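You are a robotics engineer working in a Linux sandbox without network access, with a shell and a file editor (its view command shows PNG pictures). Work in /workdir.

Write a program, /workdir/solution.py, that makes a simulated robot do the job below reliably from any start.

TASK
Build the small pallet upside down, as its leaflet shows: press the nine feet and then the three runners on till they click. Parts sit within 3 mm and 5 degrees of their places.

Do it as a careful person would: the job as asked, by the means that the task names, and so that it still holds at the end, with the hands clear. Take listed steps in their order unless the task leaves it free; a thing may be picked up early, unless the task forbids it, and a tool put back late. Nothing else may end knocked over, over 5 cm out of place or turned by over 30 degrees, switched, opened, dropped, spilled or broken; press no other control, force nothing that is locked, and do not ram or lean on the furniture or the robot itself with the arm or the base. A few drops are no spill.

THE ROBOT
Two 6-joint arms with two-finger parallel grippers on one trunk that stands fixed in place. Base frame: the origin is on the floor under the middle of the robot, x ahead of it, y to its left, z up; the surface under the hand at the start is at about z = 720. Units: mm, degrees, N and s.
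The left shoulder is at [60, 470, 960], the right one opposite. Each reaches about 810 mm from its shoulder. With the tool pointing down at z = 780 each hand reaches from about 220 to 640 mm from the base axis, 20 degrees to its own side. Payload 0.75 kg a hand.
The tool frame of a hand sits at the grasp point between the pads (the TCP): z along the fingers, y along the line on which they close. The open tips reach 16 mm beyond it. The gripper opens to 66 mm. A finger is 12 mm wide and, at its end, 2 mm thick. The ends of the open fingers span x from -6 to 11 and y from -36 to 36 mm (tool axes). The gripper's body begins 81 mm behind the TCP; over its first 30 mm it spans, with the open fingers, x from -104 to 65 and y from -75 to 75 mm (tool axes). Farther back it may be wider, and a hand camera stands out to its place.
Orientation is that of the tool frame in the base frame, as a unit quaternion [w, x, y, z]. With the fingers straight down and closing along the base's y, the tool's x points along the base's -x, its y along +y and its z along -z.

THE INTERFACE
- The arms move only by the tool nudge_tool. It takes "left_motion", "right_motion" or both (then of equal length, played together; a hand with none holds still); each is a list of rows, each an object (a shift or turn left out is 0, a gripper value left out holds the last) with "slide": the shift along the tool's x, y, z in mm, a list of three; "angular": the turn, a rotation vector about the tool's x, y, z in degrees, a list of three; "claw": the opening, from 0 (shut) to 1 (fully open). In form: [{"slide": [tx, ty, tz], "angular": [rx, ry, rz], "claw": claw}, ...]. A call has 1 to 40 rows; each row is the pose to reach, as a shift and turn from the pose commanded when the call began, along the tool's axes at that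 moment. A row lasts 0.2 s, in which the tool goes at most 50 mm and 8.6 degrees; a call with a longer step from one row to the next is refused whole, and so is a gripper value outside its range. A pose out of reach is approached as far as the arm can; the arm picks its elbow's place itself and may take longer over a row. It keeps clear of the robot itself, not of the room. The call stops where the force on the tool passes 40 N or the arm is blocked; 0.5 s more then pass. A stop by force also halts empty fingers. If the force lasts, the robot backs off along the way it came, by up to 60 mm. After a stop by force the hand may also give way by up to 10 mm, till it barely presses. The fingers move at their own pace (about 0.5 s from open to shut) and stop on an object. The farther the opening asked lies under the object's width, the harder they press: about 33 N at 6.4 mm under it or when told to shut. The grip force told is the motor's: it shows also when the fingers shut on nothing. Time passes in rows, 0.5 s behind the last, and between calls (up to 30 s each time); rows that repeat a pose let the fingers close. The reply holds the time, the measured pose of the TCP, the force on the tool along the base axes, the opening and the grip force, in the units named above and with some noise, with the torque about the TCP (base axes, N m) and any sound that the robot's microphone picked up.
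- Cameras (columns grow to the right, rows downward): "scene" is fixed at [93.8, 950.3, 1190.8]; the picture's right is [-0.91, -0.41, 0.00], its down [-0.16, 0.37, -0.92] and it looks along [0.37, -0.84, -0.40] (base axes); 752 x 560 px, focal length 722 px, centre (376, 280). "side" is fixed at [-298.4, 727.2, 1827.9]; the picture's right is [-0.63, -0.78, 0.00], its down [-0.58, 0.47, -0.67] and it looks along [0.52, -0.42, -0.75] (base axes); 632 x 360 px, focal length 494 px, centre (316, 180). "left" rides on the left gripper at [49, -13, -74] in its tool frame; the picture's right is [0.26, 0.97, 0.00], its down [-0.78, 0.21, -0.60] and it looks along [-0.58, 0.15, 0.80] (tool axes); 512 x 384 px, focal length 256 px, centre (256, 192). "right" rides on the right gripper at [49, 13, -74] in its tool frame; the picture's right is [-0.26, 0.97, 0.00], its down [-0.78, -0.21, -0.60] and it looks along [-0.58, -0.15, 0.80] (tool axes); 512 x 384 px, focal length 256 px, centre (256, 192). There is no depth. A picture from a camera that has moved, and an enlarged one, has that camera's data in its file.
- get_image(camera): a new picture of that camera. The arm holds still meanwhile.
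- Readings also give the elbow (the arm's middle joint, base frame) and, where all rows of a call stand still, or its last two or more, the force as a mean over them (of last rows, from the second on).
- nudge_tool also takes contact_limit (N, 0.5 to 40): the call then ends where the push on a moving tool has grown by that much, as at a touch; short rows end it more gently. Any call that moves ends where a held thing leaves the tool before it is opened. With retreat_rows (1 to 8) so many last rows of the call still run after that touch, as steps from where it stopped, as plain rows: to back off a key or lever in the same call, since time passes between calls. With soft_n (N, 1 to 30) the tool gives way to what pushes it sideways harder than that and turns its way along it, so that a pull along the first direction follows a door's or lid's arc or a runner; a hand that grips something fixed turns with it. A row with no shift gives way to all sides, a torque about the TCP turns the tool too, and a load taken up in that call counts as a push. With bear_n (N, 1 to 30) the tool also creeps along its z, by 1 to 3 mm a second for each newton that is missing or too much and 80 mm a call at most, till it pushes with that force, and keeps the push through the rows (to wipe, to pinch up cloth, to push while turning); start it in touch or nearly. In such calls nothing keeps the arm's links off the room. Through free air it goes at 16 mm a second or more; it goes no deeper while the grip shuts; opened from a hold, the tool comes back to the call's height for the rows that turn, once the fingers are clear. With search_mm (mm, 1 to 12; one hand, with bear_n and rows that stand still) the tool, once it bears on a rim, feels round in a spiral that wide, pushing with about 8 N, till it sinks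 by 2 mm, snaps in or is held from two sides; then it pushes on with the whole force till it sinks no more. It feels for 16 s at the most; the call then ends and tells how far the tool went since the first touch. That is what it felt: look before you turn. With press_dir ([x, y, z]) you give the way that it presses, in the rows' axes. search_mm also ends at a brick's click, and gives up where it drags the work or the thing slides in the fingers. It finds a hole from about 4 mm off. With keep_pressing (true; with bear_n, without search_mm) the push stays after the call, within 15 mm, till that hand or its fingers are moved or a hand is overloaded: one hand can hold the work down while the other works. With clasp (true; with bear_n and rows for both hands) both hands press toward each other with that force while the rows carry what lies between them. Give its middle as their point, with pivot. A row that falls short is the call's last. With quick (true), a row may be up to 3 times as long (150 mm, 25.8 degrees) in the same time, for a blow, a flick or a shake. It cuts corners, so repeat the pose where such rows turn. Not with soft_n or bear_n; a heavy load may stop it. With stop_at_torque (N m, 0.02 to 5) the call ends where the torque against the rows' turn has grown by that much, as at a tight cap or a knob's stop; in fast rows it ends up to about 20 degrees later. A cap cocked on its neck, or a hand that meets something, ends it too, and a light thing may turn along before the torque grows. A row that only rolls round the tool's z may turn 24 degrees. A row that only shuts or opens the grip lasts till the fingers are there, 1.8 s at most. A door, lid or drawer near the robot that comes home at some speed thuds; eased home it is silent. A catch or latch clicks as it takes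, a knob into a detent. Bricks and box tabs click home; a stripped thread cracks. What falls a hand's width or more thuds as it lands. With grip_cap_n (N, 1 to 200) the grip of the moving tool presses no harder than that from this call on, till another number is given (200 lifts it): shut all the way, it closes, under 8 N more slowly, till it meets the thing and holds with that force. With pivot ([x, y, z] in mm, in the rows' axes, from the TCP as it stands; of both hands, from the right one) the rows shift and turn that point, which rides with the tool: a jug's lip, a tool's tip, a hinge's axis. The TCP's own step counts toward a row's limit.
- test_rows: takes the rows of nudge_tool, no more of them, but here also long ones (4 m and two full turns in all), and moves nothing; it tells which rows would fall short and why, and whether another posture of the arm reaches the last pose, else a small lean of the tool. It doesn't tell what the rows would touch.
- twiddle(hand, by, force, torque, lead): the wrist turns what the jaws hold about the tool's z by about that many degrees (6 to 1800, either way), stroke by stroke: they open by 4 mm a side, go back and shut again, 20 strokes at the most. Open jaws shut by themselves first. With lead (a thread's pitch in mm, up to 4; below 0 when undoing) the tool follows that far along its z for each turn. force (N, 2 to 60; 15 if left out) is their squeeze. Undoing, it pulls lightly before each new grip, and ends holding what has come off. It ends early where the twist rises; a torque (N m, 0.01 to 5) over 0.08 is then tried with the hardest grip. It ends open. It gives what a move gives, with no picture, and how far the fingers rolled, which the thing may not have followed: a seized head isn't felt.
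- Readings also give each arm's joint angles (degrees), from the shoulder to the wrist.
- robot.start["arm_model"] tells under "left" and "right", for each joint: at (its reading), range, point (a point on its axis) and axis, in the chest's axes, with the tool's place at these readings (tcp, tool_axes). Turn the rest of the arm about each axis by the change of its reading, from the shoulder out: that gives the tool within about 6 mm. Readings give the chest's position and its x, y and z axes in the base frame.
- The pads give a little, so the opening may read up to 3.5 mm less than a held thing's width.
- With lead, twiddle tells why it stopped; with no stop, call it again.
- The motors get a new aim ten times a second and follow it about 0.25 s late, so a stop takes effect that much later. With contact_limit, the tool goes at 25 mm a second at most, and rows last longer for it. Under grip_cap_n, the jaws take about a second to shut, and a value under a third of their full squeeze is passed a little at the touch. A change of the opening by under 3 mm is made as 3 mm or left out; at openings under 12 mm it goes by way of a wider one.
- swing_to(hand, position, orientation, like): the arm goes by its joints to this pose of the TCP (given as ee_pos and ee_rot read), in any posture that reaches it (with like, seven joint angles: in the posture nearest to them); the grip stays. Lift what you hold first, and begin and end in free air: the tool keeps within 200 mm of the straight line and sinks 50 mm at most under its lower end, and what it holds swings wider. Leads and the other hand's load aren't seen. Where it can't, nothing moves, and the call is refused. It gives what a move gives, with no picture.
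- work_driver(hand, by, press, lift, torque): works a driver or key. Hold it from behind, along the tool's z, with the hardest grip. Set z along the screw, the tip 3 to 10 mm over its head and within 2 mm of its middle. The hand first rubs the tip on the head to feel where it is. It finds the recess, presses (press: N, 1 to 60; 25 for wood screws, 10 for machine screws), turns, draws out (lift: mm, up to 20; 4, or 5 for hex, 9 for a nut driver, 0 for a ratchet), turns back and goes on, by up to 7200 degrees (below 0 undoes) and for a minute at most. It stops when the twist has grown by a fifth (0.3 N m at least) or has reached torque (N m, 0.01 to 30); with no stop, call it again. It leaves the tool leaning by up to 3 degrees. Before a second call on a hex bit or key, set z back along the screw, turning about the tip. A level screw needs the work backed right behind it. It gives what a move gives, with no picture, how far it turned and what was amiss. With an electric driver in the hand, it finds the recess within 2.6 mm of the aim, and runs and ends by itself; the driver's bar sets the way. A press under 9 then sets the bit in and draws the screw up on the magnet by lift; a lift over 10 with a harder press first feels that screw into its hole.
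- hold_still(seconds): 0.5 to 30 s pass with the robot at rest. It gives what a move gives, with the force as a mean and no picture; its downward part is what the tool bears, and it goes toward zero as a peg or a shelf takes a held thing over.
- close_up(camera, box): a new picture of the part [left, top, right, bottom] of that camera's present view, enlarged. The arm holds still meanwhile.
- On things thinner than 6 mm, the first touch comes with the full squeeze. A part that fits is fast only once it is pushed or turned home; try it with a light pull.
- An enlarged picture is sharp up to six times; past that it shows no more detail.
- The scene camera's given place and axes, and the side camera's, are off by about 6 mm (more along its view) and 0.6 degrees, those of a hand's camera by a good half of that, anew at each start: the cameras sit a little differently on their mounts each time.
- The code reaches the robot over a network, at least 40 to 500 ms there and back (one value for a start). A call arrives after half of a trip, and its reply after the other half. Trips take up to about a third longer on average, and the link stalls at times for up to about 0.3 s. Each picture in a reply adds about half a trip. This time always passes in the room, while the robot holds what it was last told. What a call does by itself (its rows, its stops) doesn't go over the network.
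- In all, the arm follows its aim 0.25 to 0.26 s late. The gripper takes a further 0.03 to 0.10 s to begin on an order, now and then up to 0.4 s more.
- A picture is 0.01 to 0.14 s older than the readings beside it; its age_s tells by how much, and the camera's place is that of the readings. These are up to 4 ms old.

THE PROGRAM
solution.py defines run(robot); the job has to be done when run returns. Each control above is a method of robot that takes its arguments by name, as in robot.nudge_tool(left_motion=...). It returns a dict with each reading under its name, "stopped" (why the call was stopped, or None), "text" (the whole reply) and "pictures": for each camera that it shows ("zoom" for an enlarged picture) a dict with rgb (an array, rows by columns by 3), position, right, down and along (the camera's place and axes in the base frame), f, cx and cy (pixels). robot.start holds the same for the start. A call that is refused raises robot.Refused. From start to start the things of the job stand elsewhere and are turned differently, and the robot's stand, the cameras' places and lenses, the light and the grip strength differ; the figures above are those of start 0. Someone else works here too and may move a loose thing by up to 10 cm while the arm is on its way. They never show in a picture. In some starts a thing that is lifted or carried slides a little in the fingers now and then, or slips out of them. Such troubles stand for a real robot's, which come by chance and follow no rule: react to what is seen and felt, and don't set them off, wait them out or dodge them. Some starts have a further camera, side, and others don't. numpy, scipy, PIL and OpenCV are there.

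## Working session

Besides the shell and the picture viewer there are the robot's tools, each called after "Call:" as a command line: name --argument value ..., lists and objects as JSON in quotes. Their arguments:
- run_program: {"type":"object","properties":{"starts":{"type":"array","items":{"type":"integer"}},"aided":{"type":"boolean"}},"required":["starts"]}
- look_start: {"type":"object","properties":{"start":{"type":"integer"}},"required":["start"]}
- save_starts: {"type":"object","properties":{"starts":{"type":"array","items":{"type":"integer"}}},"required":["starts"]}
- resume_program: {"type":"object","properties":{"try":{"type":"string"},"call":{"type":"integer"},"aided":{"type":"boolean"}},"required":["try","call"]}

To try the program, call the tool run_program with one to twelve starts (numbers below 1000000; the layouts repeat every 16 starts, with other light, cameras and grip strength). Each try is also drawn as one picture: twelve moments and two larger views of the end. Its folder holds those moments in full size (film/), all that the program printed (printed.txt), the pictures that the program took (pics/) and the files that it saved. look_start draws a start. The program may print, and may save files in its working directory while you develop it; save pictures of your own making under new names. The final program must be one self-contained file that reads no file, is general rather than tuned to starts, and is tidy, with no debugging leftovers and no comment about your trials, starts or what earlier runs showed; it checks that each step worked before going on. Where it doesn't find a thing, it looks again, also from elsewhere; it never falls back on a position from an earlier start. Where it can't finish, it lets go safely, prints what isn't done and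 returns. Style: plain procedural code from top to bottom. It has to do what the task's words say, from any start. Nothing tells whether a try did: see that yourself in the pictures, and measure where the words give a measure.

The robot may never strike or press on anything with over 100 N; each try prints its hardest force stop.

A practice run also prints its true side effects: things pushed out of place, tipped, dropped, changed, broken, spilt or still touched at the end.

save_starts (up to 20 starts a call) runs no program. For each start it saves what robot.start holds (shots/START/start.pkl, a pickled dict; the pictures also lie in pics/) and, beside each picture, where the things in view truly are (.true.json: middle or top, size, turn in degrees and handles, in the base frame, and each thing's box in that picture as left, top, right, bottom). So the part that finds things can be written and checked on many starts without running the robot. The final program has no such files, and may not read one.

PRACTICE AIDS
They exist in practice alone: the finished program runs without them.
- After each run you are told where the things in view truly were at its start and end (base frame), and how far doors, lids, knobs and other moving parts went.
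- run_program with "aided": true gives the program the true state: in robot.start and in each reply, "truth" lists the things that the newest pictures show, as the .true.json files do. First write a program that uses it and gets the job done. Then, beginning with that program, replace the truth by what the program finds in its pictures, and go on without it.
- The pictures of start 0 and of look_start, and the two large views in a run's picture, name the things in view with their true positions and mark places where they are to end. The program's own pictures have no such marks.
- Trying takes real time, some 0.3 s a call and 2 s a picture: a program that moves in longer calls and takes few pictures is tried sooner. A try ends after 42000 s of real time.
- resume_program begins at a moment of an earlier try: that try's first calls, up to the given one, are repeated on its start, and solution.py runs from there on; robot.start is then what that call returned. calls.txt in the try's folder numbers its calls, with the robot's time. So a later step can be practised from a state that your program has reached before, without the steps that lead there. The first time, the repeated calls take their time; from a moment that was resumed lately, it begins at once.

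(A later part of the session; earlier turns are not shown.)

View /workdir/v/a.png

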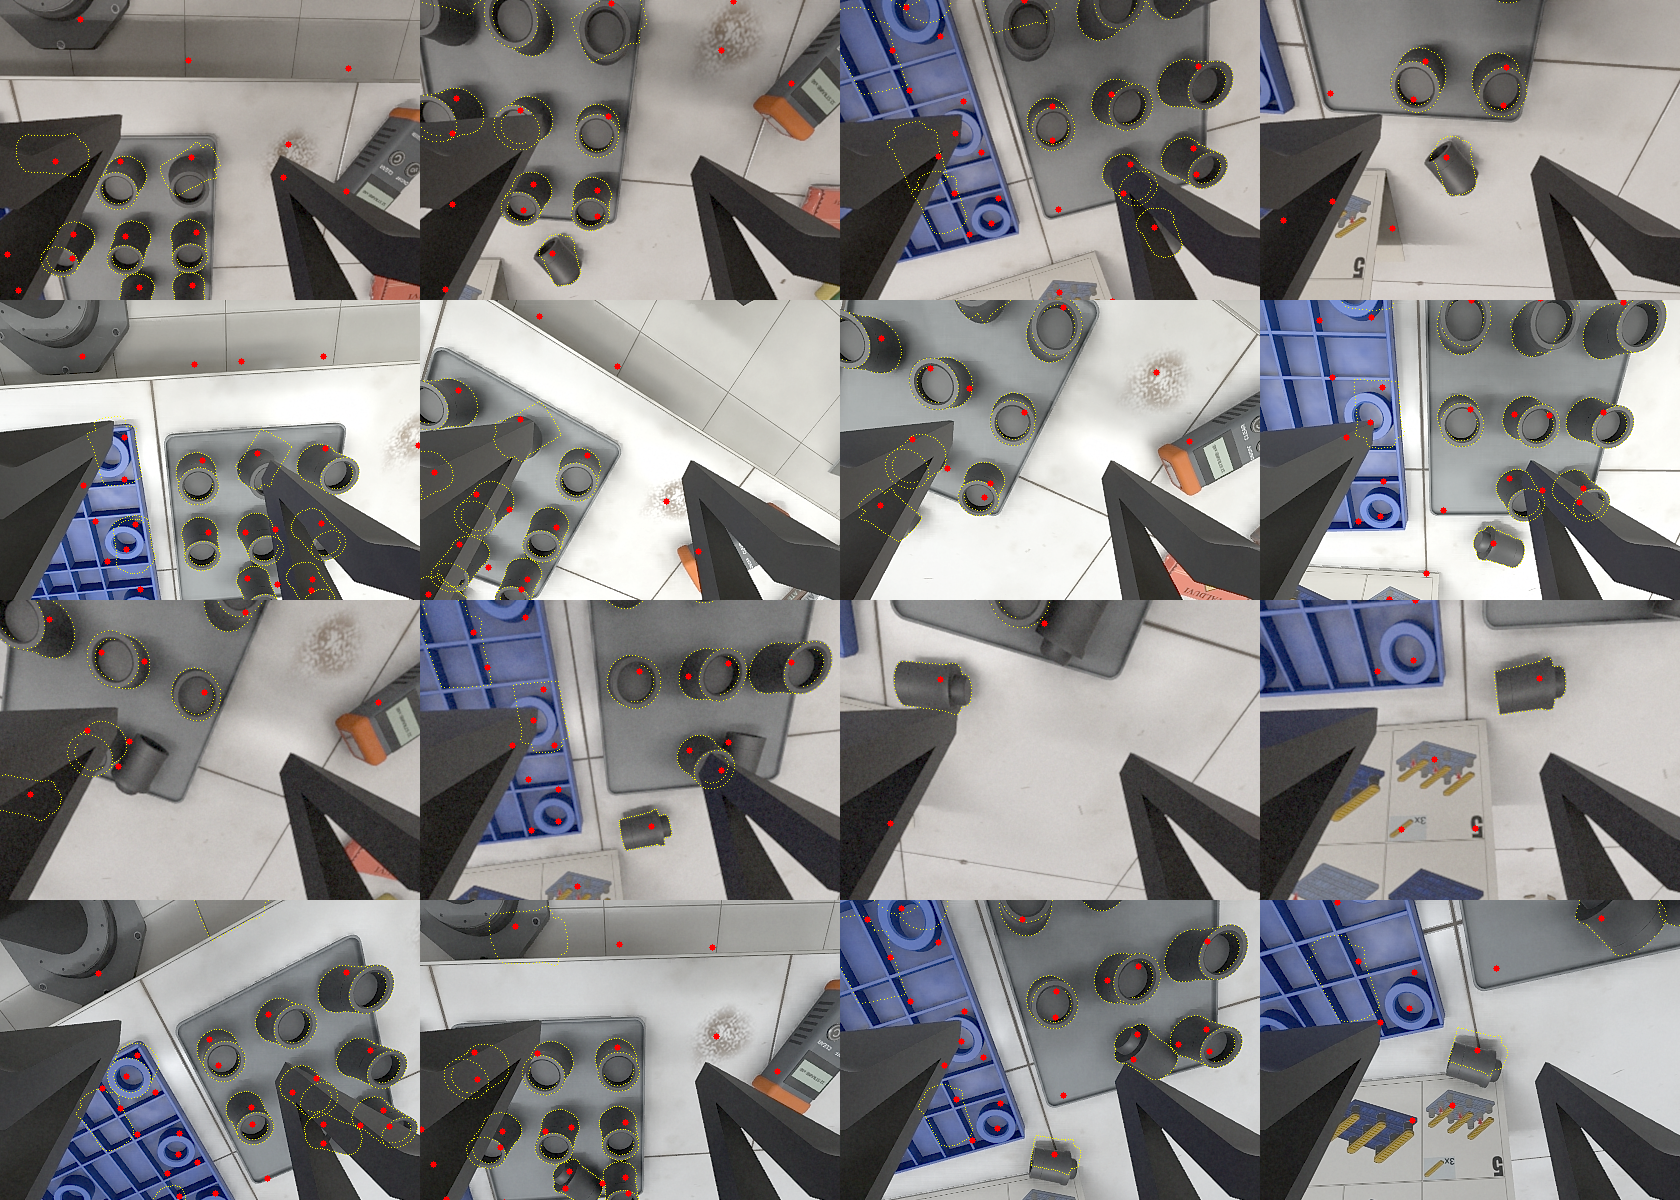

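```bash
cd /workdir && ls && wc -l src/*.py && cat src/core.py
```

```text
cal1.py
cal2.py
fit1.py
fit2.py
fit3.py
found.pkl
fr1.py
fr2.py
gp.py
kin.py
mont.py
off.py
pics
refit.py
runs
shots
solution.py
src
start0
stiff.py
sv.py
t1.py
t2.py
t3.py
v
vis.py
  515 src/core.py
   18 src/dbg.py
   23 src/exp1.py
   45 src/exp2.py
  105 src/exp3.py
   78 src/exp4.py
   24 src/exp5.py
  224 src/see.py
 1032 total
import cv2
import numpy as np
from scipy.optimize import least_squares
from scipy.spatial.transform import Rotation

SIDE = {"left": 1, "right": -1}
UP = np.array([0.0, 0.0, 1.0])
TABLE_Z = 720.0

UPPER_ARM = np.array([59.55, 0.0, 300.0])
FOREARM = 300.0
HAND_LENGTH = 199.7
JOINT_LOW = np.array([-175.0, -104.0, 2.0, -175.0, -105.0, -175.0])
JOINT_HIGH = np.array([175.0, 70.0, 178.0, 175.0, 126.0, 175.0])

DECK_Z = 746.0
RIB_Z = 742.0
ROW_X = 118.4
COLUMN_Y = 168.0
RING_RADIUS = 25.6
RIBS_X = (-79.2, -39.1, 39.1, 79.2)
RIBS_Y = (-126.0, -84.0, -42.0, 42.0, 84.0, 126.0)
SOCKETS = [(x, y) for x in (ROW_X, 0.0, -ROW_X) for y in (-COLUMN_Y, 0.0, COLUMN_Y)]

# Calibration of an arm: joint offsets (6), camera shift (3) and turn (3), base shift (3) and lean (2), elbow sag.
CALIBRATION_SPREAD = np.array([1.5, 1.0, 1.0, 3, 3, 3, 3, 3, 3, 0.4, 0.4, 0.4, 4, 4, 12, 0.4, 0.4, 0.4])

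world = {}
arms = {}


class Trouble(Exception):
    """The job can't go on."""


# ---------------------------------------------------------------- geometry

def turn(vector):
    """Rotation matrix of a rotation vector in degrees."""
    return cv2.Rodrigues(np.radians(np.asarray(vector, float)))[0]


def turn_of(matrix):
    return np.degrees(Rotation.from_matrix(matrix).as_rotvec())


def about_y(degrees):
    c, s = np.cos(np.radians(degrees)), np.sin(np.radians(degrees))
    return np.array([[c, 0, s], [0, 1, 0], [-s, 0, c]])


def about_z(degrees):
    c, s = np.cos(np.radians(degrees)), np.sin(np.radians(degrees))
    return np.array([[c, -s, 0], [s, c, 0], [0, 0, 1]])


def unit(vector):
    return vector / np.maximum(np.linalg.norm(vector, axis=-1, keepdims=True), 1e-9)


def wrap(degrees, period=360.0):
    return (degrees + period / 2) % period - period / 2


def heading(vector):
    return np.degrees(np.arctan2(vector[1], vector[0]))


def pointing(yaw, tilt):
    """Tool axes with the fingers down, leaning by tilt toward the compass direction yaw."""
    return about_z(yaw) @ about_y(180.0 - tilt)


# ---------------------------------------------------------------- kinematics

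def shoulder(hand):
    return np.array([60.0, 470.0 * SIDE[hand], 960.0])


def chain(hand, q):
    """Nominal tool place, tool axes and Jacobian (mm and degrees per degree) at joint angles q."""
    sign = -SIDE[hand]
    base = shoulder(hand)
    upper = about_z(sign * q[0]) @ about_y(q[1])
    elbow = base + upper @ UPPER_ARM
    fore = upper @ about_y(q[2])
    wrist = elbow + FOREARM * fore[:, 2]
    pitched = fore @ about_z(sign * q[3]) @ about_y(q[4])
    axes = pitched @ about_z(sign * q[5])
    place = wrist + HAND_LENGTH * axes[:, 2]
    spin = np.array([sign * UP, upper[:, 1], upper[:, 1], sign * fore[:, 2], pitched[:, 1], sign * axes[:, 2]])
    lever = place - np.array([base, base, elbow, wrist, wrist, wrist])
    return place, axes, np.vstack([np.radians(np.cross(spin, lever)).T, spin.T])


def true_tool(hand, q, calibration=None):
    """Where the tool truly is when the joints read q."""
    c = arms[hand]["calibration"] if calibration is None else calibration
    angles = q + c[:6]
    angles[2] += c[17] * np.sin(np.radians(q[1] + q[2]))
    place, axes, jacobian = chain(hand, angles)
    lean = turn([c[15], c[16], 0.0])
    return shoulder(hand) + c[12:15] + lean @ (place - shoulder(hand)), lean @ axes, jacobian


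def true_camera(hand, q, calibration=None):
    c = arms[hand]["calibration"] if calibration is None else calibration
    place, axes, _ = true_tool(hand, q, c)
    return place + axes @ (arms[hand]["camera_place"] + c[6:9]), axes @ turn(c[9:12]) @ arms[hand]["camera_axes"]


def solve_joints(forward, q, place, axes, damping=0.02):
    """Joint angles near q for which forward(q) gives the pose."""
    weight = np.array([1, 1, 1, 3.0, 3.0, 3.0])
    q = np.array(q, float)
    for _ in range(40):
        p, a, jacobian = forward(q)
        miss = np.r_[place - p, turn_of(axes @ a.T)] * weight
        jacobian = jacobian * weight[:, None]
        step = np.linalg.solve(jacobian.T @ jacobian + damping * np.eye(6), jacobian.T @ miss)
        q += step * min(1.0, 15.0 / max(np.abs(step).max(), 1e-9))
        q[2] = max(q[2], 14.0)
        if np.abs(miss).max() < 0.03 or np.abs(step).max() < 0.003:
            break
    return q


def joints_of(hand, reply):
    """Joint readings, refined by the finer reading of the tool's pose."""
    q = np.delete(np.array(reply[hand + "_joint angles"], float), 2)
    w, x, y, z = reply[hand + "_ee_rot"]
    place, axes, jacobian = chain(hand, q)
    miss = np.r_[reply[hand + "_ee_pos"] - place, turn_of(Rotation.from_quat([x, y, z, w]).as_matrix() @ axes.T)]
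    weight = np.array([1 / 0.1] * 3 + [1 / 0.06] * 3)
    jacobian = jacobian * weight[:, None]
    return q + np.linalg.solve(jacobian.T @ jacobian + np.eye(6) / 0.04 ** 2, jacobian.T @ (miss * weight))


def note(reply):
    for hand, arm in arms.items():
        if hand + "_joint angles" in reply:
            arm["q"] = joints_of(hand, reply)
            arm["width"] = reply[hand + "_grip_width"]
    return reply


def tool(hand):
    return true_tool(hand, arms[hand]["q"])[:2]


def camera_axes_of(picture):
    u, _, vt = np.linalg.svd(np.array([picture["right"], picture["down"], picture["along"]], float).T)
    return u @ vt


def set_up(robot):
    world.clear()
    arms.clear()
    world["deck"] = np.array([450.0, 50.0, 0.0])
    for hand in SIDE:
        q = joints_of(hand, robot.start)
        place, axes, _ = chain(hand, q)
        picture = robot.start["pictures"][hand]
        arms[hand] = {"q": q, "aim": (place, axes), "width": robot.start[hand + "_grip_width"],
                      "calibration": np.zeros(len(CALIBRATION_SPREAD)),
                      "lead": np.zeros(6), "bias": np.array([0.0, -0.6, 0.1, 0.0, -0.3, 0.0]),
                      "camera_place": axes.T @ (np.array(picture["position"]) - place),
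                      "camera_axes": axes.T @ camera_axes_of(picture)}


# ---------------------------------------------------------------- pictures

def view_of(picture, place, axes):
    rgb = picture["rgb"].astype(np.float32)
    return {"rgb": rgb, "place": place, "axes": axes, "f": picture["f"],
            "centre": np.array([picture["cx"] - 0.5, picture["cy"] - 0.5])}


def project(view, points):
    """Pixels and depths of points."""
    local = (np.asarray(points, float) - view["place"]) @ view["axes"]
    depth = local[..., 2]
    pixels = view["f"] * local[..., :2] / np.maximum(depth, 1.0)[..., None] + view["centre"]
    return np.where(depth[..., None] > 1.0, pixels, -1e4), depth


def sample(image, pixels):
    pixels = np.clip(pixels, -1e4, 1e4).astype(np.float32)
    return cv2.remap(image, pixels[..., 0], pixels[..., 1], cv2.INTER_LINEAR)


def plane_grid(centre, half_x, half_y, z, step):
    x, y = np.meshgrid(np.arange(-half_x, half_x + step / 2, step), np.arange(-half_y, half_y + step / 2, step),
                       indexing="ij")
    return np.stack([x + centre[0], y + centre[1], np.full_like(x, z)], -1)


def blue_layers(view):
    """Brightness of a view and its mask of deck-blue pixels."""
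    if "blue" not in view:
        rgb = cv2.GaussianBlur(view["rgb"], (0, 0), 0.6)
        view["blue"] = (rgb[..., 2] - 1.15 * np.maximum(rgb[..., 0], rgb[..., 1]) > 6).astype(np.float32)
        view["deck_light"] = 0.5 * (rgb[..., 1] + rgb[..., 2])
    return view["deck_light"], view["blue"]


# ---------------------------------------------------------------- the deck

def on_deck(deck, x, y, z):
    """World place of a point given in the deck's axes; deck is (x, y, yaw)."""
    return about_z(deck[2]) @ np.array([x, y, z], float) + [deck[0], deck[1], 0.0]


def deck_marks():
    """Points and normals on the rings' outer edges and along the ribs' middles, and which of them are ribs."""
    rows = []
    for x, y in SOCKETS:
        for a in np.radians(np.arange(0, 360, 10)):
            rows.append([x + RING_RADIUS * np.cos(a), y + RING_RADIUS * np.sin(a), DECK_Z, np.cos(a), np.sin(a), 0, 0])
    for x in RIBS_X:
        rows += [[x, y, RIB_Z, 1, 0, 0, 1] for y in np.arange(-189, 190, 6.0) if np.abs(y - np.array(RIBS_Y)).min() > 5]
    for y in RIBS_Y:
        rows += [[x, y, RIB_Z, 0, 1, 0, 1] for x in np.arange(-138, 139, 6.0) if np.abs(x - np.array(RIBS_X)).min() > 5]
    rows = np.array(rows, float)
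    return rows[:, :3], rows[:, 3:6], rows[:, 6] > 0


DECK_MARKS = deck_marks()


def peaks(response, offsets):
    """Place and height of the highest peak in each row; the height is 0 where a row has none."""
    inner = response[:, 1:-1]
    crest = np.where((inner >= response[:, :-2]) & (inner >= response[:, 2:]), inner, 0.0)
    best = crest.argmax(1) + 1
    k = np.arange(len(response))
    a, b, c = response[k, best - 1], response[k, best], response[k, best + 1]
    shift = np.clip(0.5 * (a - c) / np.minimum(a - 2 * b + c, -1e-6), -1, 1)
    return offsets[best] + shift * (offsets[1] - offsets[0]), crest.max(1)


def fit_camera_to_deck(view, deck, reaches, spread):
    """Moves a view's camera until the deck's ribs and rings match; spread is its doubt in mm and degrees."""
    light, blue = blue_layers(view)
    blue = cv2.erode(blue, np.ones((3, 3), np.uint8))
    points, normals, is_rib = DECK_MARKS
    points = points @ about_z(deck[2]).T + [deck[0], deck[1], 0.0]
    normals = normals @ about_z(deck[2]).T
    moved = dict(view)
    prior = np.diag(np.repeat([spread[0], spread[1]], 3) ** -2.0)
    for reach in reaches:
        pixels, depth = project(moved, points)
        along = unit(project(moved, points + np.cross(UP, normals))[0] - pixels)
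        across = np.stack([along[:, 1], -along[:, 0]], 1)
        scale = (across * (project(moved, points + normals)[0] - pixels)).sum(1)
        across *= np.sign(scale)[:, None]
        scale = np.maximum(np.abs(scale), 1e-3)
        offsets = np.linspace(-reach, reach, 25)
        line = pixels[:, None] + across[:, None] * (offsets * scale[:, None])[..., None]
        side = across[:, None] * np.where(is_rib, np.maximum(2.4 * scale, 1.6), np.maximum(0.5 * scale, 1.0))[:, None, None]
        before, middle, after = sample(light, line - side), sample(light, line), sample(light, line + side)
        offset, height = peaks(np.where(is_rib[:, None], middle - 0.5 * (before + after), before - after), offsets)
        seen = (depth > 20) & (scale > 0.2) & (sample(blue, line).min(1) > 0.5)
        found = seen & (height > 4)
        target = pixels + across * (offset * scale)[:, None]
        for _ in range(3):
            local = (points - moved["place"]) @ moved["axes"]
            z = np.maximum(local[:, 2:], 1.0)
            miss = ((target - project(moved, points)[0]) * across).sum(1)
            pull = moved["f"] / z * np.c_[across, -(across * local[:, :2]).sum(1, keepdims=True) / z] @ moved["axes"].T
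            jacobian = -np.c_[pull, np.radians(np.cross(points - moved["place"], pull))]
            weight = found / (1 + (miss / (0.2 * reach * scale + 0.1)) ** 2) / (0.6 ** 2 + (0.5 * scale) ** 2)
            weight *= np.where(is_rib, 1.0, 0.5)
            information = jacobian.T @ (jacobian * weight[:, None])
            so_far = np.r_[moved["place"] - view["place"], turn_of(moved["axes"] @ view["axes"].T)]
            step = np.linalg.solve(information + prior, jacobian.T @ (weight * miss) - prior @ so_far)
            moved["place"] = moved["place"] + step[:3]
            moved["axes"] = turn(step[3:]) @ moved["axes"]
    good = found & (np.abs(miss) < 0.5 + 0.6 * scale)
    moved.update(information=information, matches=int(good.sum()), share=good.sum() / max(seen.sum(), 1),
                 ring_matches=int((good & ~is_rib).sum()))
    return moved


def deck_pattern(step):
    grid = plane_grid((0, 0), 165, 215, 0, step / 3)
    x, y = grid[..., 0], grid[..., 1]
    inside = (np.abs(x) < 150) & (np.abs(y) < 200)
    top = np.zeros_like(inside)
    for sx, sy in SOCKETS:
        top |= np.abs(np.hypot(x - sx, y - sy) - 21) < 4.5
    for rib in RIBS_X:
        top |= inside & (np.abs(x - rib) < 1.5)
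    for rib in RIBS_Y:
        top |= inside & (np.abs(y - rib) < 1.5)
    top = cv2.GaussianBlur(top.astype(np.float32), (0, 0), 3.0)[::3, ::3]
    return (top - cv2.GaussianBlur(top, (0, 0), 8 / step)) * inside[::3, ::3], inside[::3, ::3].astype(np.float32)


def search_deck(view, around, span, yaws, scales):
    """Likely poses (x, y, yaw, scale) of the deck in a view, the best first."""
    step = 3.0
    light, blue = blue_layers(view)
    pattern, inside = deck_pattern(step)
    outline = np.where(inside > 0, 1.0, -3.0).astype(np.float32)
    grid = plane_grid((0, 0), 165 + span, 215 + span, 0, step)
    found = []
    for yaw in yaws:
        for scale in scales:
            pixels = project(view, scale * grid @ about_z(yaw).T + [around[0], around[1], RIB_Z + 1])[0]
            mask, flat = sample(blue, pixels), np.log(sample(light, pixels) + 15)
            mean = cv2.GaussianBlur(flat * mask, (0, 0), 8 / step) / (cv2.GaussianBlur(mask, (0, 0), 8 / step) + 1e-3)
            score = cv2.matchTemplate((flat - mean) * mask, pattern, cv2.TM_CCORR)
            score += 0.02 * cv2.matchTemplate(mask, outline, cv2.TM_CCORR)
            _, value, _, (j, i) = cv2.minMaxLoc(score)
            middle = scale * about_z(yaw) @ [i * step - span, j * step - span, 0]
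            found.append((value, (around[0] + middle[0], around[1] + middle[1], yaw, scale)))
    return [pose for _, pose in sorted(found, reverse=True)]


def is_good_fit(fit):
    return fit["matches"] >= 120 and fit["share"] > 0.6 and fit["ring_matches"] >= 20


def locate_from_deck(view, span, yaw_span):
    """The pose of a poorly known camera in the deck's own frame, or None."""
    fits, deck = [], world["deck"]
    yaws = deck[2] + np.arange(-yaw_span, yaw_span + 1, 2)
    for x, y, yaw, scale in search_deck(view, deck, span, yaws, (0.94, 1.0, 1.06))[:3]:
        back = about_z(-yaw)
        guess = dict(view, axes=back @ view["axes"], place=back @ (view["place"] - [x, y, RIB_Z]) / scale + RIB_Z * UP)
        fit = fit_camera_to_deck(guess, np.zeros(3), (9, 9, 6, 6, 4, 2.5, 2), (30, 8))
        fits.append(fit)
        if is_good_fit(fit) and fit["share"] > 0.75:
            break
    best = max(fits, key=lambda fit: fit["matches"])
    return best if is_good_fit(best) else None


# ---------------------------------------------------------------- motion

def send(robot, hand, poses, claw=None, **options):
    """Plays commanded poses (in the readings' frame) as rows, splitting steps that are too long."""
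    arm, path = arms[hand], []
    place, axes = arm["aim"]
    for p, a in poses:
        swing = turn_of(a @ axes.T)
        pieces = int(max(np.linalg.norm(p - place) / 48, np.linalg.norm(swing) / 8.3)) + 1
        path += [(place + (p - place) * i / pieces, turn(swing * i / pieces) @ axes) for i in range(1, pieces + 1)]
        place, axes = p, a
    for first in range(0, len(path), 40):
        place, axes = arm["aim"]
        rows = [{"slide": (axes.T @ (p - place)).tolist(), "angular": turn_of(axes.T @ a).tolist()}
                for p, a in path[first:first + 40]]
        if claw is not None:
            for row in rows:
                row["claw"] = float(claw)
        reply = note(robot.nudge_tool(**{hand + "_motion": rows}, **options))
        arm["aim"] = path[first:first + 40][-1]
        if reply["stopped"]:
            arm["aim"] = chain(hand, arm["q"])[:2]
            break
    return reply


def friction_band(hand, q):
    """How far each joint's command has to lead it, in degrees."""
    radius = np.linalg.norm((chain(hand, q)[0] - shoulder(hand))[:2])
    return np.array([0.18, 0.45 + 0.0012 * radius, 0.35, 0.25, 0.3, 0.25])


def follow(robot, hand, waypoints, claw=None, pace=30.0, learn=True, **options):
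    """Leads the joints through waypoints, with the commands ahead of them by the joints' friction."""
    arm = arms[hand]
    waypoints = np.array([arm["q"]] + list(waypoints))
    poses = [chain(hand, q)[:2] for q in waypoints]
    lengths = [max(np.linalg.norm(b[0] - a[0]) / pace, np.linalg.norm(turn_of(b[1] @ a[1].T)) / 5.0, 1e-6)
               for a, b in zip(poses, poses[1:])]
    marks = np.r_[0, np.cumsum(lengths)]
    count = int(np.ceil(marks[-1])) + 1
    stations = marks[-1] * (0.5 - 0.5 * np.cos(np.pi * np.arange(1, count + 1) / count))
    last, aims = waypoints[0], []
    for s in stations:
        q = np.array([np.interp(s, marks, joint) for joint in waypoints.T])
        arm["lead"] = np.clip(arm["lead"] + (q - last) / 0.2, -1, 1)
        aims.append(chain(hand, q + arm["bias"] + arm["lead"] * friction_band(hand, q))[:2])
        last = q
    reply = send(robot, hand, aims, claw, **options)
    if learn and not reply["stopped"]:
        jacobian = chain(hand, last)[2] * np.array([1, 1, 1, 3.0, 3.0, 3.0])[:, None]
        felt = jacobian.T @ jacobian
        miss = np.linalg.solve(felt + 0.3 * np.eye(6), felt @ (last - arm["q"]))
        arm["bias"] = np.clip(arm["bias"] + 0.6 * np.clip(miss, -1.5, 1.5), -4, 4)
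    return reply


def joint_path(hand, targets):
    """Joint waypoints that take the true tool along straight lines through the target poses."""
    q = arms[hand]["q"]
    place, axes = tool(hand)
    waypoints = []
    for goal_place, goal_axes in targets:
        swing = turn_of(goal_axes @ axes.T)
        pieces = int(max(np.linalg.norm(goal_place - place) / 40, np.linalg.norm(swing) / 15)) + 1
        for i in range(1, pieces + 1):
            q = solve_joints(lambda angles: true_tool(hand, angles), q,
                             place + (goal_place - place) * i / pieces, turn(swing * i / pieces) @ axes)
            waypoints.append(q)
        place, axes = goal_place, goal_axes
    return waypoints


def move(robot, hand, targets, claw=None, pace=30.0, learn=True, **options):
    return follow(robot, hand, joint_path(hand, targets), claw, pace, learn, **options)


def look(robot, hand, box=None):
    """A view from a hand's camera with its calibrated pose."""
    if box is None:
        picture = robot.get_image(camera=hand)["pictures"][hand]
    else:
        picture = robot.close_up(camera=hand, box=[int(v) for v in box])["pictures"]["zoom"]
    arm = arms[hand]
    axes = camera_axes_of(picture) @ arm["camera_axes"].T
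    place = np.array(picture["position"]) - axes @ arm["camera_place"]
    p, a, jacobian = chain(hand, arm["q"])
    weight = np.array([1 / 0.1] * 3 + [1 / 0.02] * 3)
    jacobian = jacobian * weight[:, None]
    miss = np.r_[place - p, turn_of(axes @ a.T)] * weight
    arm["q"] = arm["q"] + np.linalg.solve(jacobian.T @ jacobian + np.eye(6) / 0.2 ** 2, jacobian.T @ miss)
    view = view_of(picture, *true_camera(hand, arm["q"]))
    view.update(hand=hand, q=arm["q"].copy(), width=arm["width"])
    return view


def park(robot, hand):
    place, axes = tool(hand)
    rest = np.array([300.0, 400.0 * SIDE[hand], 990.0])
    above = np.array([place[0], place[1], max(place[2], 900.0)])
    move(robot, hand, [(above, axes), (rest, pointing(-15.0 * SIDE[hand], 0))])


# ---------------------------------------------------------------- calibration

def fit_calibration(hand, fits, deck_is_known):
    """Fits an arm's calibration, and the deck's pose if unknown, to camera poses; gives each pose's miss in mm."""
    roots = [np.linalg.cholesky(np.linalg.inv(np.linalg.inv(fit["information"] + 1e-4 * np.eye(6))
                                              + np.diag([0.25] * 3 + [0.05] * 3) ** 2)).T for fit in fits]
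    spread = np.r_[CALIBRATION_SPREAD, 200.0, 200.0, 20.0]
    if deck_is_known:
        spread[[0, 12, 13, 18, 19, 20]] = 3.0, 30.0, 30.0, 0.01, 0.01, 0.001

    def misses(c):
        deck = world["deck"] + c[18:]
        back = about_z(-deck[2])
        poses = [true_camera(hand, fit["q"], c) for fit in fits]
        return np.array([np.r_[fit["place"] - back @ (p - [deck[0], deck[1], 0.0]), turn_of(fit["axes"] @ a.T @ back.T)]
                         for fit, (p, a) in zip(fits, poses)])

    def residuals(c):
        return np.r_[np.concatenate([root @ miss for root, miss in zip(roots, misses(c))]), c / spread]

    c = least_squares(residuals, np.r_[arms[hand]["calibration"], 0.0, 0.0, 0.0], x_scale=spread).x
    lengths = np.linalg.norm(misses(c) * [1, 1, 1, 4, 4, 4], axis=1)
    arms[hand]["calibration"] = c[:18]
    world["deck"] = world["deck"] + c[18:]
    return lengths


# Per pose: place from the deck's middle (y toward the hand's side), height, yaw off the arm's line, tilt, roll.
CALIBRATION_POSES = [(-150, 130, 940, 0, -12, 0), (-60, 230, 860, -20, 5, -45), (-40, 90, 840, 15, 25, 0),
                     (-170, 30, 850, 25, 10, 55), (-130, 60, 900, -30, 20, 15), (-40, 20, 900, 0, 15, -75),
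                     (-190, 230, 850, -10, 0, 0), (30, 200, 880, -10, 15, -70), (-110, 110, 830, 10, -10, 20)]


def true_shoulder(hand):
    return shoulder(hand) + arms[hand]["calibration"][12:15]


def bearing(hand, place):
    """The compass direction in which a place lies from a hand's shoulder."""
    return heading(place - true_shoulder(hand))


def reach_of(hand, place, axes):
    return np.linalg.norm(place - HAND_LENGTH * axes[:, 2] - true_shoulder(hand))


def within_reach(hand, place, axes, limit=580.0):
    """The place, drawn toward the shoulder if the wrist could not get there."""
    toward = unit((true_shoulder(hand) - place) * [1, 1, 0])
    return place + toward * max(0.0, reach_of(hand, place, axes) - limit)


def calibrate(robot, hand, deck_is_known):
    """Finds an arm's reading errors, and the deck, from several views of the deck."""
    side = SIDE[hand]
    for _ in range(3):
        fits = []
        arms[hand]["calibration"] = np.zeros(len(CALIBRATION_SPREAD))
        for dx, dy, z, yaw, tilt, roll in CALIBRATION_POSES:
            place = np.array([world["deck"][0] + dx, world["deck"][1] + side * dy, z if fits else 950.0])
            axes = pointing(bearing(hand, place) + side * yaw, tilt) @ about_z(-side * roll)
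            move(robot, hand, [(within_reach(hand, place, axes), axes)])
            view = look(robot, hand)
            fit = locate_from_deck(view, 50, 6) if fits else locate_from_deck(view, 170, 16)
            if fit is None:
                continue
            fits.append(fit)
            misses = fit_calibration(hand, fits, deck_is_known)
            if misses.max() > 6:
                break
        if len(fits) >= 7 and misses.max() < 3:
            return
    raise Trouble("the " + hand + " hand's camera doesn't find the deck")
```

```bash
cd /workdir && cat src/see.py src/dbg.py
```

```text
# ---------------------------------------------------------------- shapes in pictures

def circle(radius, z, count=28):
    angles = np.linspace(0, 2 * np.pi, count, endpoint=False)
    return np.stack([radius * np.cos(angles), radius * np.sin(angles), np.full(count, z)], 1)


def stadium(radius, z):
    points = circle(radius, z, 40)
    return points + np.outer(np.sign(points[:, 0] + 1e-6), [120.0, 0, 0])


# A shape is a list of convex pieces. A foot's origin is its middle, a runner's the middle of its top.
FOOT = [np.vstack([circle(12.5, -32), circle(15, -29.5), circle(15, -20)]),
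        np.vstack([circle(24.5, -20), circle(24.5, -17.5), circle(22, -10.5)]),
        np.vstack([circle(22, -10.5), circle(21, 18), circle(21, 32)])]
FOOT_SCORE = 0.2
FOOT_TOP = [circle(21, 32)]
FOOT_HOLE = [circle(15.3, 29.8)]
RUNNER = [np.vstack([stadium(24, 0), stadium(24, -14)])]


def finger_points(width):
    """Corners of the two fingers in the tool's axes."""
    corners = np.array([[x * half, y, z] for x in (-1, 1) for half, y, z in
                        ((6.5, 0, 16), (6.5, 3, 16), (26, 1, -50), (26, 30, -50), (26, 1, -62), (26, 34, -62))])
    return [(corners + [0, width / 2, 0]) * [1, side, 1] for side in (-1, 1)]


def layers(view):
    """A view's darkness and yellowness, and the mask of what the fingers don't hide."""
    if "dark" not in view:
        rgb = cv2.GaussianBlur(view["rgb"], (0, 0), 0.7)
        view["dark"] = -np.log(0.5 * (rgb.max(2) + rgb.mean(2)) + 8)
        view["yellow"] = 4 * np.maximum(rgb[..., :2].min(2) - rgb[..., 2], 0) / (rgb.sum(2) + 200)
        free = np.zeros(rgb.shape[:2], np.uint8)
        free[3:-3, 3:-3] = 1
        place, axes, _ = true_tool(view["hand"], view["q"])
        for finger in finger_points(view["width"]):
            pixels = project(view, finger @ axes.T + place)[0]
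            hull = cv2.convexHull(np.round(pixels).astype(np.int32))
            cv2.fillConvexPoly(free, hull, 0)
            cv2.polylines(free, [hull], True, 0, int(view["f"] / 25))
        view["free"] = free.astype(np.float32)
    return view


def outline(view, shape, place, axes, spacing=3.0):
    """Points about every few mm along a shape's outline in a view, and their outward normals in the picture."""
    rims = []
    for piece in shape:
        points = piece @ axes.T + place
        pixels, depth = project(view, points)
        if depth.min() < 12:
            points, pixels = points[depth >= 12], pixels[depth >= 12]
        if len(points) < 8:
            return np.zeros((0, 3)), np.zeros((0, 2))
        order = cv2.convexHull(pixels.astype(np.float32), returnPoints=False)[:, 0]
        order = np.r_[order, order[0]]
        sides = unit(np.diff(pixels[order], axis=0))
        rims.append((points[order], pixels[order], np.stack([sides[:, 1], -sides[:, 0]], 1)))
    all_points, all_normals = [], []
    for k, (points, _, normals) in enumerate(rims):
        rays = unit(points[1:] + points[:-1] - 2 * view["place"])
        marks = np.r_[0, np.cumsum(np.linalg.norm(np.cross(np.diff(points, axis=0), rays), axis=1))]
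        stations = np.arange(spacing / 2, marks[-1], spacing)
        side = np.searchsorted(marks, stations) - 1
        points = np.stack([np.interp(stations, marks, coordinate) for coordinate in points.T], 1)
        pixels, depth = project(view, points)
        outer = np.ones(len(points), bool)
        for _, corners, outward in rims[:k] + rims[k + 1:]:
            outer &= (pixels @ outward.T - (corners[:-1] * outward).sum(1)).max(1) > -0.1 * view["f"] / depth
        all_points.append(points[outer])
        all_normals.append(normals[side][outer])
    return np.vstack(all_points), np.vstack(all_normals)


def edge_marks(view, shape, place, axes):
    """A shape's edges in a view, with signs: 1 where the layer is higher inside, -1 where lower, 0 where either."""
    points, normals = outline(view, shape, place, axes)
    marks = [(points, normals, np.ones(len(points)))]
    if shape is FOOT and unit(view["place"] - place - 32 * axes[:, 2]) @ axes[:, 2] > 0.4:
        lit = axes[2, 2] > 0.7
        marks[0][2][lit & ((points - place) @ axes[:, 2] > 31)] = 0
        for ring, sign in ((FOOT_HOLE, 1), (FOOT_TOP, -1))[:1 + int(lit)]:
            points, normals = outline(view, ring, place, axes)
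            outward = unit((points - place) @ axes[:, :2]) @ axes[:, :2].T
            shown = sign * (outward * unit(view["place"] - points)).sum(1) < -0.05
            marks.append((points[shown], normals[shown], np.full(shown.sum(), sign)))
    return [np.concatenate(column) for column in zip(*marks)]


def edge_steps(image, pixels, step, signs):
    rise = sample(image, pixels - step) - sample(image, pixels + step)
    return np.where(signs == 0, np.abs(rise) - 0.05, signs * rise)


def edge_scores(views, shape, layer, place, axes, shifts, gap):
    """How well a shape's edges show in the views for each shift, from -1 to 1, and how many of them are in sight."""
    total, count = np.zeros(len(shifts)), np.zeros(len(shifts))
    for view in views:
        points, normals, signs = edge_marks(view, shape, place, axes)
        if len(points):
            pixels, depth = project(view, points + shifts[:, None])
            step = normals * np.maximum(gap * view["f"] / np.maximum(depth, 20), 1.2)[..., None]
            seen = sample(view["free"], pixels) > 0.99
            total += (seen * np.tanh(edge_steps(view[layer], pixels, step, signs) / 0.15)).sum(1)
            count += seen.sum(1)
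    return total / (count + 15), count


def fit_shape(views, shape, layer, place, axes, frame, spread, reaches):
    """The pose near the given one at which a shape's edges match the views; spread is its doubt along frame's axes."""
    frame = np.kron(np.eye(2), frame)
    prior = frame @ np.diag(np.array(spread, float) ** -2) @ frame.T
    first_place, first_axes = place, axes
    for reach in reaches:
        pulls, bodies, misses, heights = [], [], [], []
        for view in views:
            points, normals, signs = edge_marks(view, shape, place, axes)
            if not len(points):
                continue
            pixels, depth = project(view, points)
            scale = (view["f"] / depth)[:, None]
            offsets = np.linspace(-reach, reach, 21)
            line = pixels[:, None] + normals[:, None] * (offsets * scale)[..., None]
            step = (normals * np.maximum(0.5 * scale, 1.0))[:, None]
            offset, height = peaks(edge_steps(view[layer], line, step, signs[:, None]), offsets)
            found = (sample(view["free"], line).min(1) > 0.99) & (height > 0.04)
            local = (points - view["place"]) @ view["axes"]
            pull = np.c_[normals, -(normals * local[:, :2]).sum(1) / depth] @ view["axes"].T
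            pulls.append(pull[found])
            bodies.append(points[found] - place)
            misses.append(offset[found])
            heights.append(height[found])
        if not pulls:
            break
        jacobian = np.c_[np.vstack(pulls), np.radians(np.cross(np.vstack(bodies), np.vstack(pulls)))]
        miss, strength = np.concatenate(misses), np.minimum(np.concatenate(heights) / 0.2, 1.0)
        so_far = np.r_[place - first_place, turn_of(axes @ first_axes.T)]
        step = np.zeros(6)
        for _ in range(5):
            weight = strength / (1 + ((miss - jacobian @ step) / (0.25 * reach + 0.1)) ** 2)
            step = np.linalg.solve(jacobian.T @ (jacobian * weight[:, None]) + prior,
                                   jacobian.T @ (weight * miss) - prior @ so_far)
        place, axes = place + step[:3], turn(step[3:]) @ axes
    score, count = edge_scores(views, shape, layer, place, axes, np.zeros((1, 3)), 1.0)
    return {"place": place, "axes": axes, "score": score[0], "count": count[0]}


def shifts_within(span, step):
    shifts = plane_grid((0, 0), span, span, 0.0, step).reshape(-1, 3)
    return shifts[np.linalg.norm(shifts, axis=1) <= span + 0.1]


# ---------------------------------------------------------------- finding feet

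def is_standing(foot):
    return foot["axes"][2, 2] > 0.95


def floor_under(place):
    """The height of what a loose part rests on there."""
    x, y = (place[:2] - world["deck"][:2]) @ about_z(world["deck"][2])[:2, :2]
    return RIB_Z if abs(x) < 150 and abs(y) < 200 else TABLE_Z + 2


def refit_foot(views, foot, reaches=(3, 2, 1.5)):
    if is_standing(foot):
        return fit_shape(views, FOOT, "dark", foot["place"], np.eye(3), np.eye(3), (10, 10, 2, 0.01, 0.01, 0.01), reaches)
    frame = about_z(heading(foot["axes"][:, 2]))
    return fit_shape(views, FOOT, "dark", foot["place"], foot["axes"], frame, (10, 10, 2, 0.01, 3, 10), reaches)


def match_foot(views, place, attitudes, span):
    """The best match of a foot in one of these attitudes within span of a place."""
    shifts, tries = shifts_within(span, 3.0), []
    for axes in attitudes:
        scores = edge_scores(views, FOOT, "dark", place, axes, shifts, 2.2)[0]
        tries.append((scores.max(), len(tries), {"place": place + shifts[scores.argmax()], "axes": axes}))
    fits = [refit_foot(views, foot, (4, 3, 2, 1.5)) for _, _, foot in sorted(tries, reverse=True)[:4]]
    return max(fits, key=lambda fit: fit["score"])


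def dark_spots(views, centre, half_x, half_y):
    """Places where the views agree on something dark and foot-sized, the plainest first."""
    step = 4.0
    grid = plane_grid(centre, half_x, half_y, 755.0, step)
    total, count = np.zeros(grid.shape[:2], np.float32), np.zeros(grid.shape[:2], np.float32)
    for view in views:
        pixels = project(view, grid)[0]
        free, dark = sample(view["free"], pixels), sample(view["dark"], pixels)
        near, wide = [cv2.GaussianBlur(np.dstack([free * dark, free]), (0, 0), blur / step) for blur in (10, 32)]
        steep = unit(view["place"] - grid)[..., 2].astype(np.float32)
        weight = np.maximum(near[..., 1] - 0.6, 0) * steep ** 4
        total += weight * np.minimum(near[..., 0] / (near[..., 1] + 1e-4) - wide[..., 0] / (wide[..., 1] + 1e-4), 0.5)
        count += weight
    strength = cv2.GaussianBlur(total / (count + 0.02), (0, 0), 1.0)
    i, j = np.nonzero((strength >= cv2.dilate(strength, np.ones((7, 7), np.uint8))) & (strength > 0.08))
    return grid[i, j][np.argsort(-strength[i, j])][:40]


def find_feet(views, centre, half_x, half_y):
    """All feet that the views show in an area."""
    found = []
    for spot in dark_spots(views, centre, half_x, half_y):
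        if any(foot["score"] > 0.5 and np.linalg.norm((foot["place"] - spot)[:2]) < 28 for foot in found):
            continue
        near = [view for view in views if sample(view["free"], project(view, spot + shifts_within(30, 15)[None])[0]).mean() > 0.3]
        if not near:
            continue
        floor = floor_under(spot)
        foot = match_foot(near, np.r_[spot[:2], floor + (23 if floor == RIB_Z else 34)], [np.eye(3)], 21)
        if foot["score"] < 0.55:
            attitudes = [about_z(yaw) @ about_y(93) for yaw in range(0, 360, 15)]
            foot = max(foot, match_foot(near, np.r_[spot[:2], floor + 23], attitudes, 15), key=lambda fit: fit["score"])
        found.append(foot)
    feet = []
    for foot in sorted(found, key=lambda foot: -foot["score"]):
        if foot["score"] > FOOT_SCORE and all(np.linalg.norm((foot["place"] - other["place"])[:2]) > 38 for other in feet):
            feet.append(foot)
    return feet

import pickle
np.set_printoptions(precision=2,suppress=True,linewidth=170)
SAVED={}
def err(hand,p,R):
    a,b=tool(hand); return np.r_[a-p,turn_of(b@R.T)]
def save(name,view,**kw):
    v={k:x for k,x in view.items() if k in('place','axes','f','centre','hand','q','width')};v['rgb']=view['rgb'].astype('u1');v.update(kw)
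    if 'hand' in v: v['tool']=true_tool(v['hand'],v['q'])[:2]
    pickle.dump(v,open(name+'.pkl','wb'))
    cv2.imwrite(name+'.png',v['rgb'][...,::-1])
def extra(r):
    return [l for l in r['text'].split('\n') if not l.startswith(('left_','right_','chest','time','left joints','right joints','stops so far'))]
def scene_zoom(robot,name,p,half):
    s=robot.start['pictures']['scene'];v=view_of(s,np.array(s['position']),camera_axes_of(s));uv,d=project(v,p);h=half*s['f']/d
    box=[int(np.clip(x,0,m)) for x,m in zip([uv[0]-h*1.34,uv[1]-h,uv[0]+h*1.34,uv[1]+h],[752,560,752,560])]
    z=robot.close_up(camera='scene',box=box)['pictures']['zoom'];save(name,view_of(z,np.array(z['position']),camera_axes_of(z)))
def things(r,name): return [t for t in r['truth'] if t['name']==name]
```

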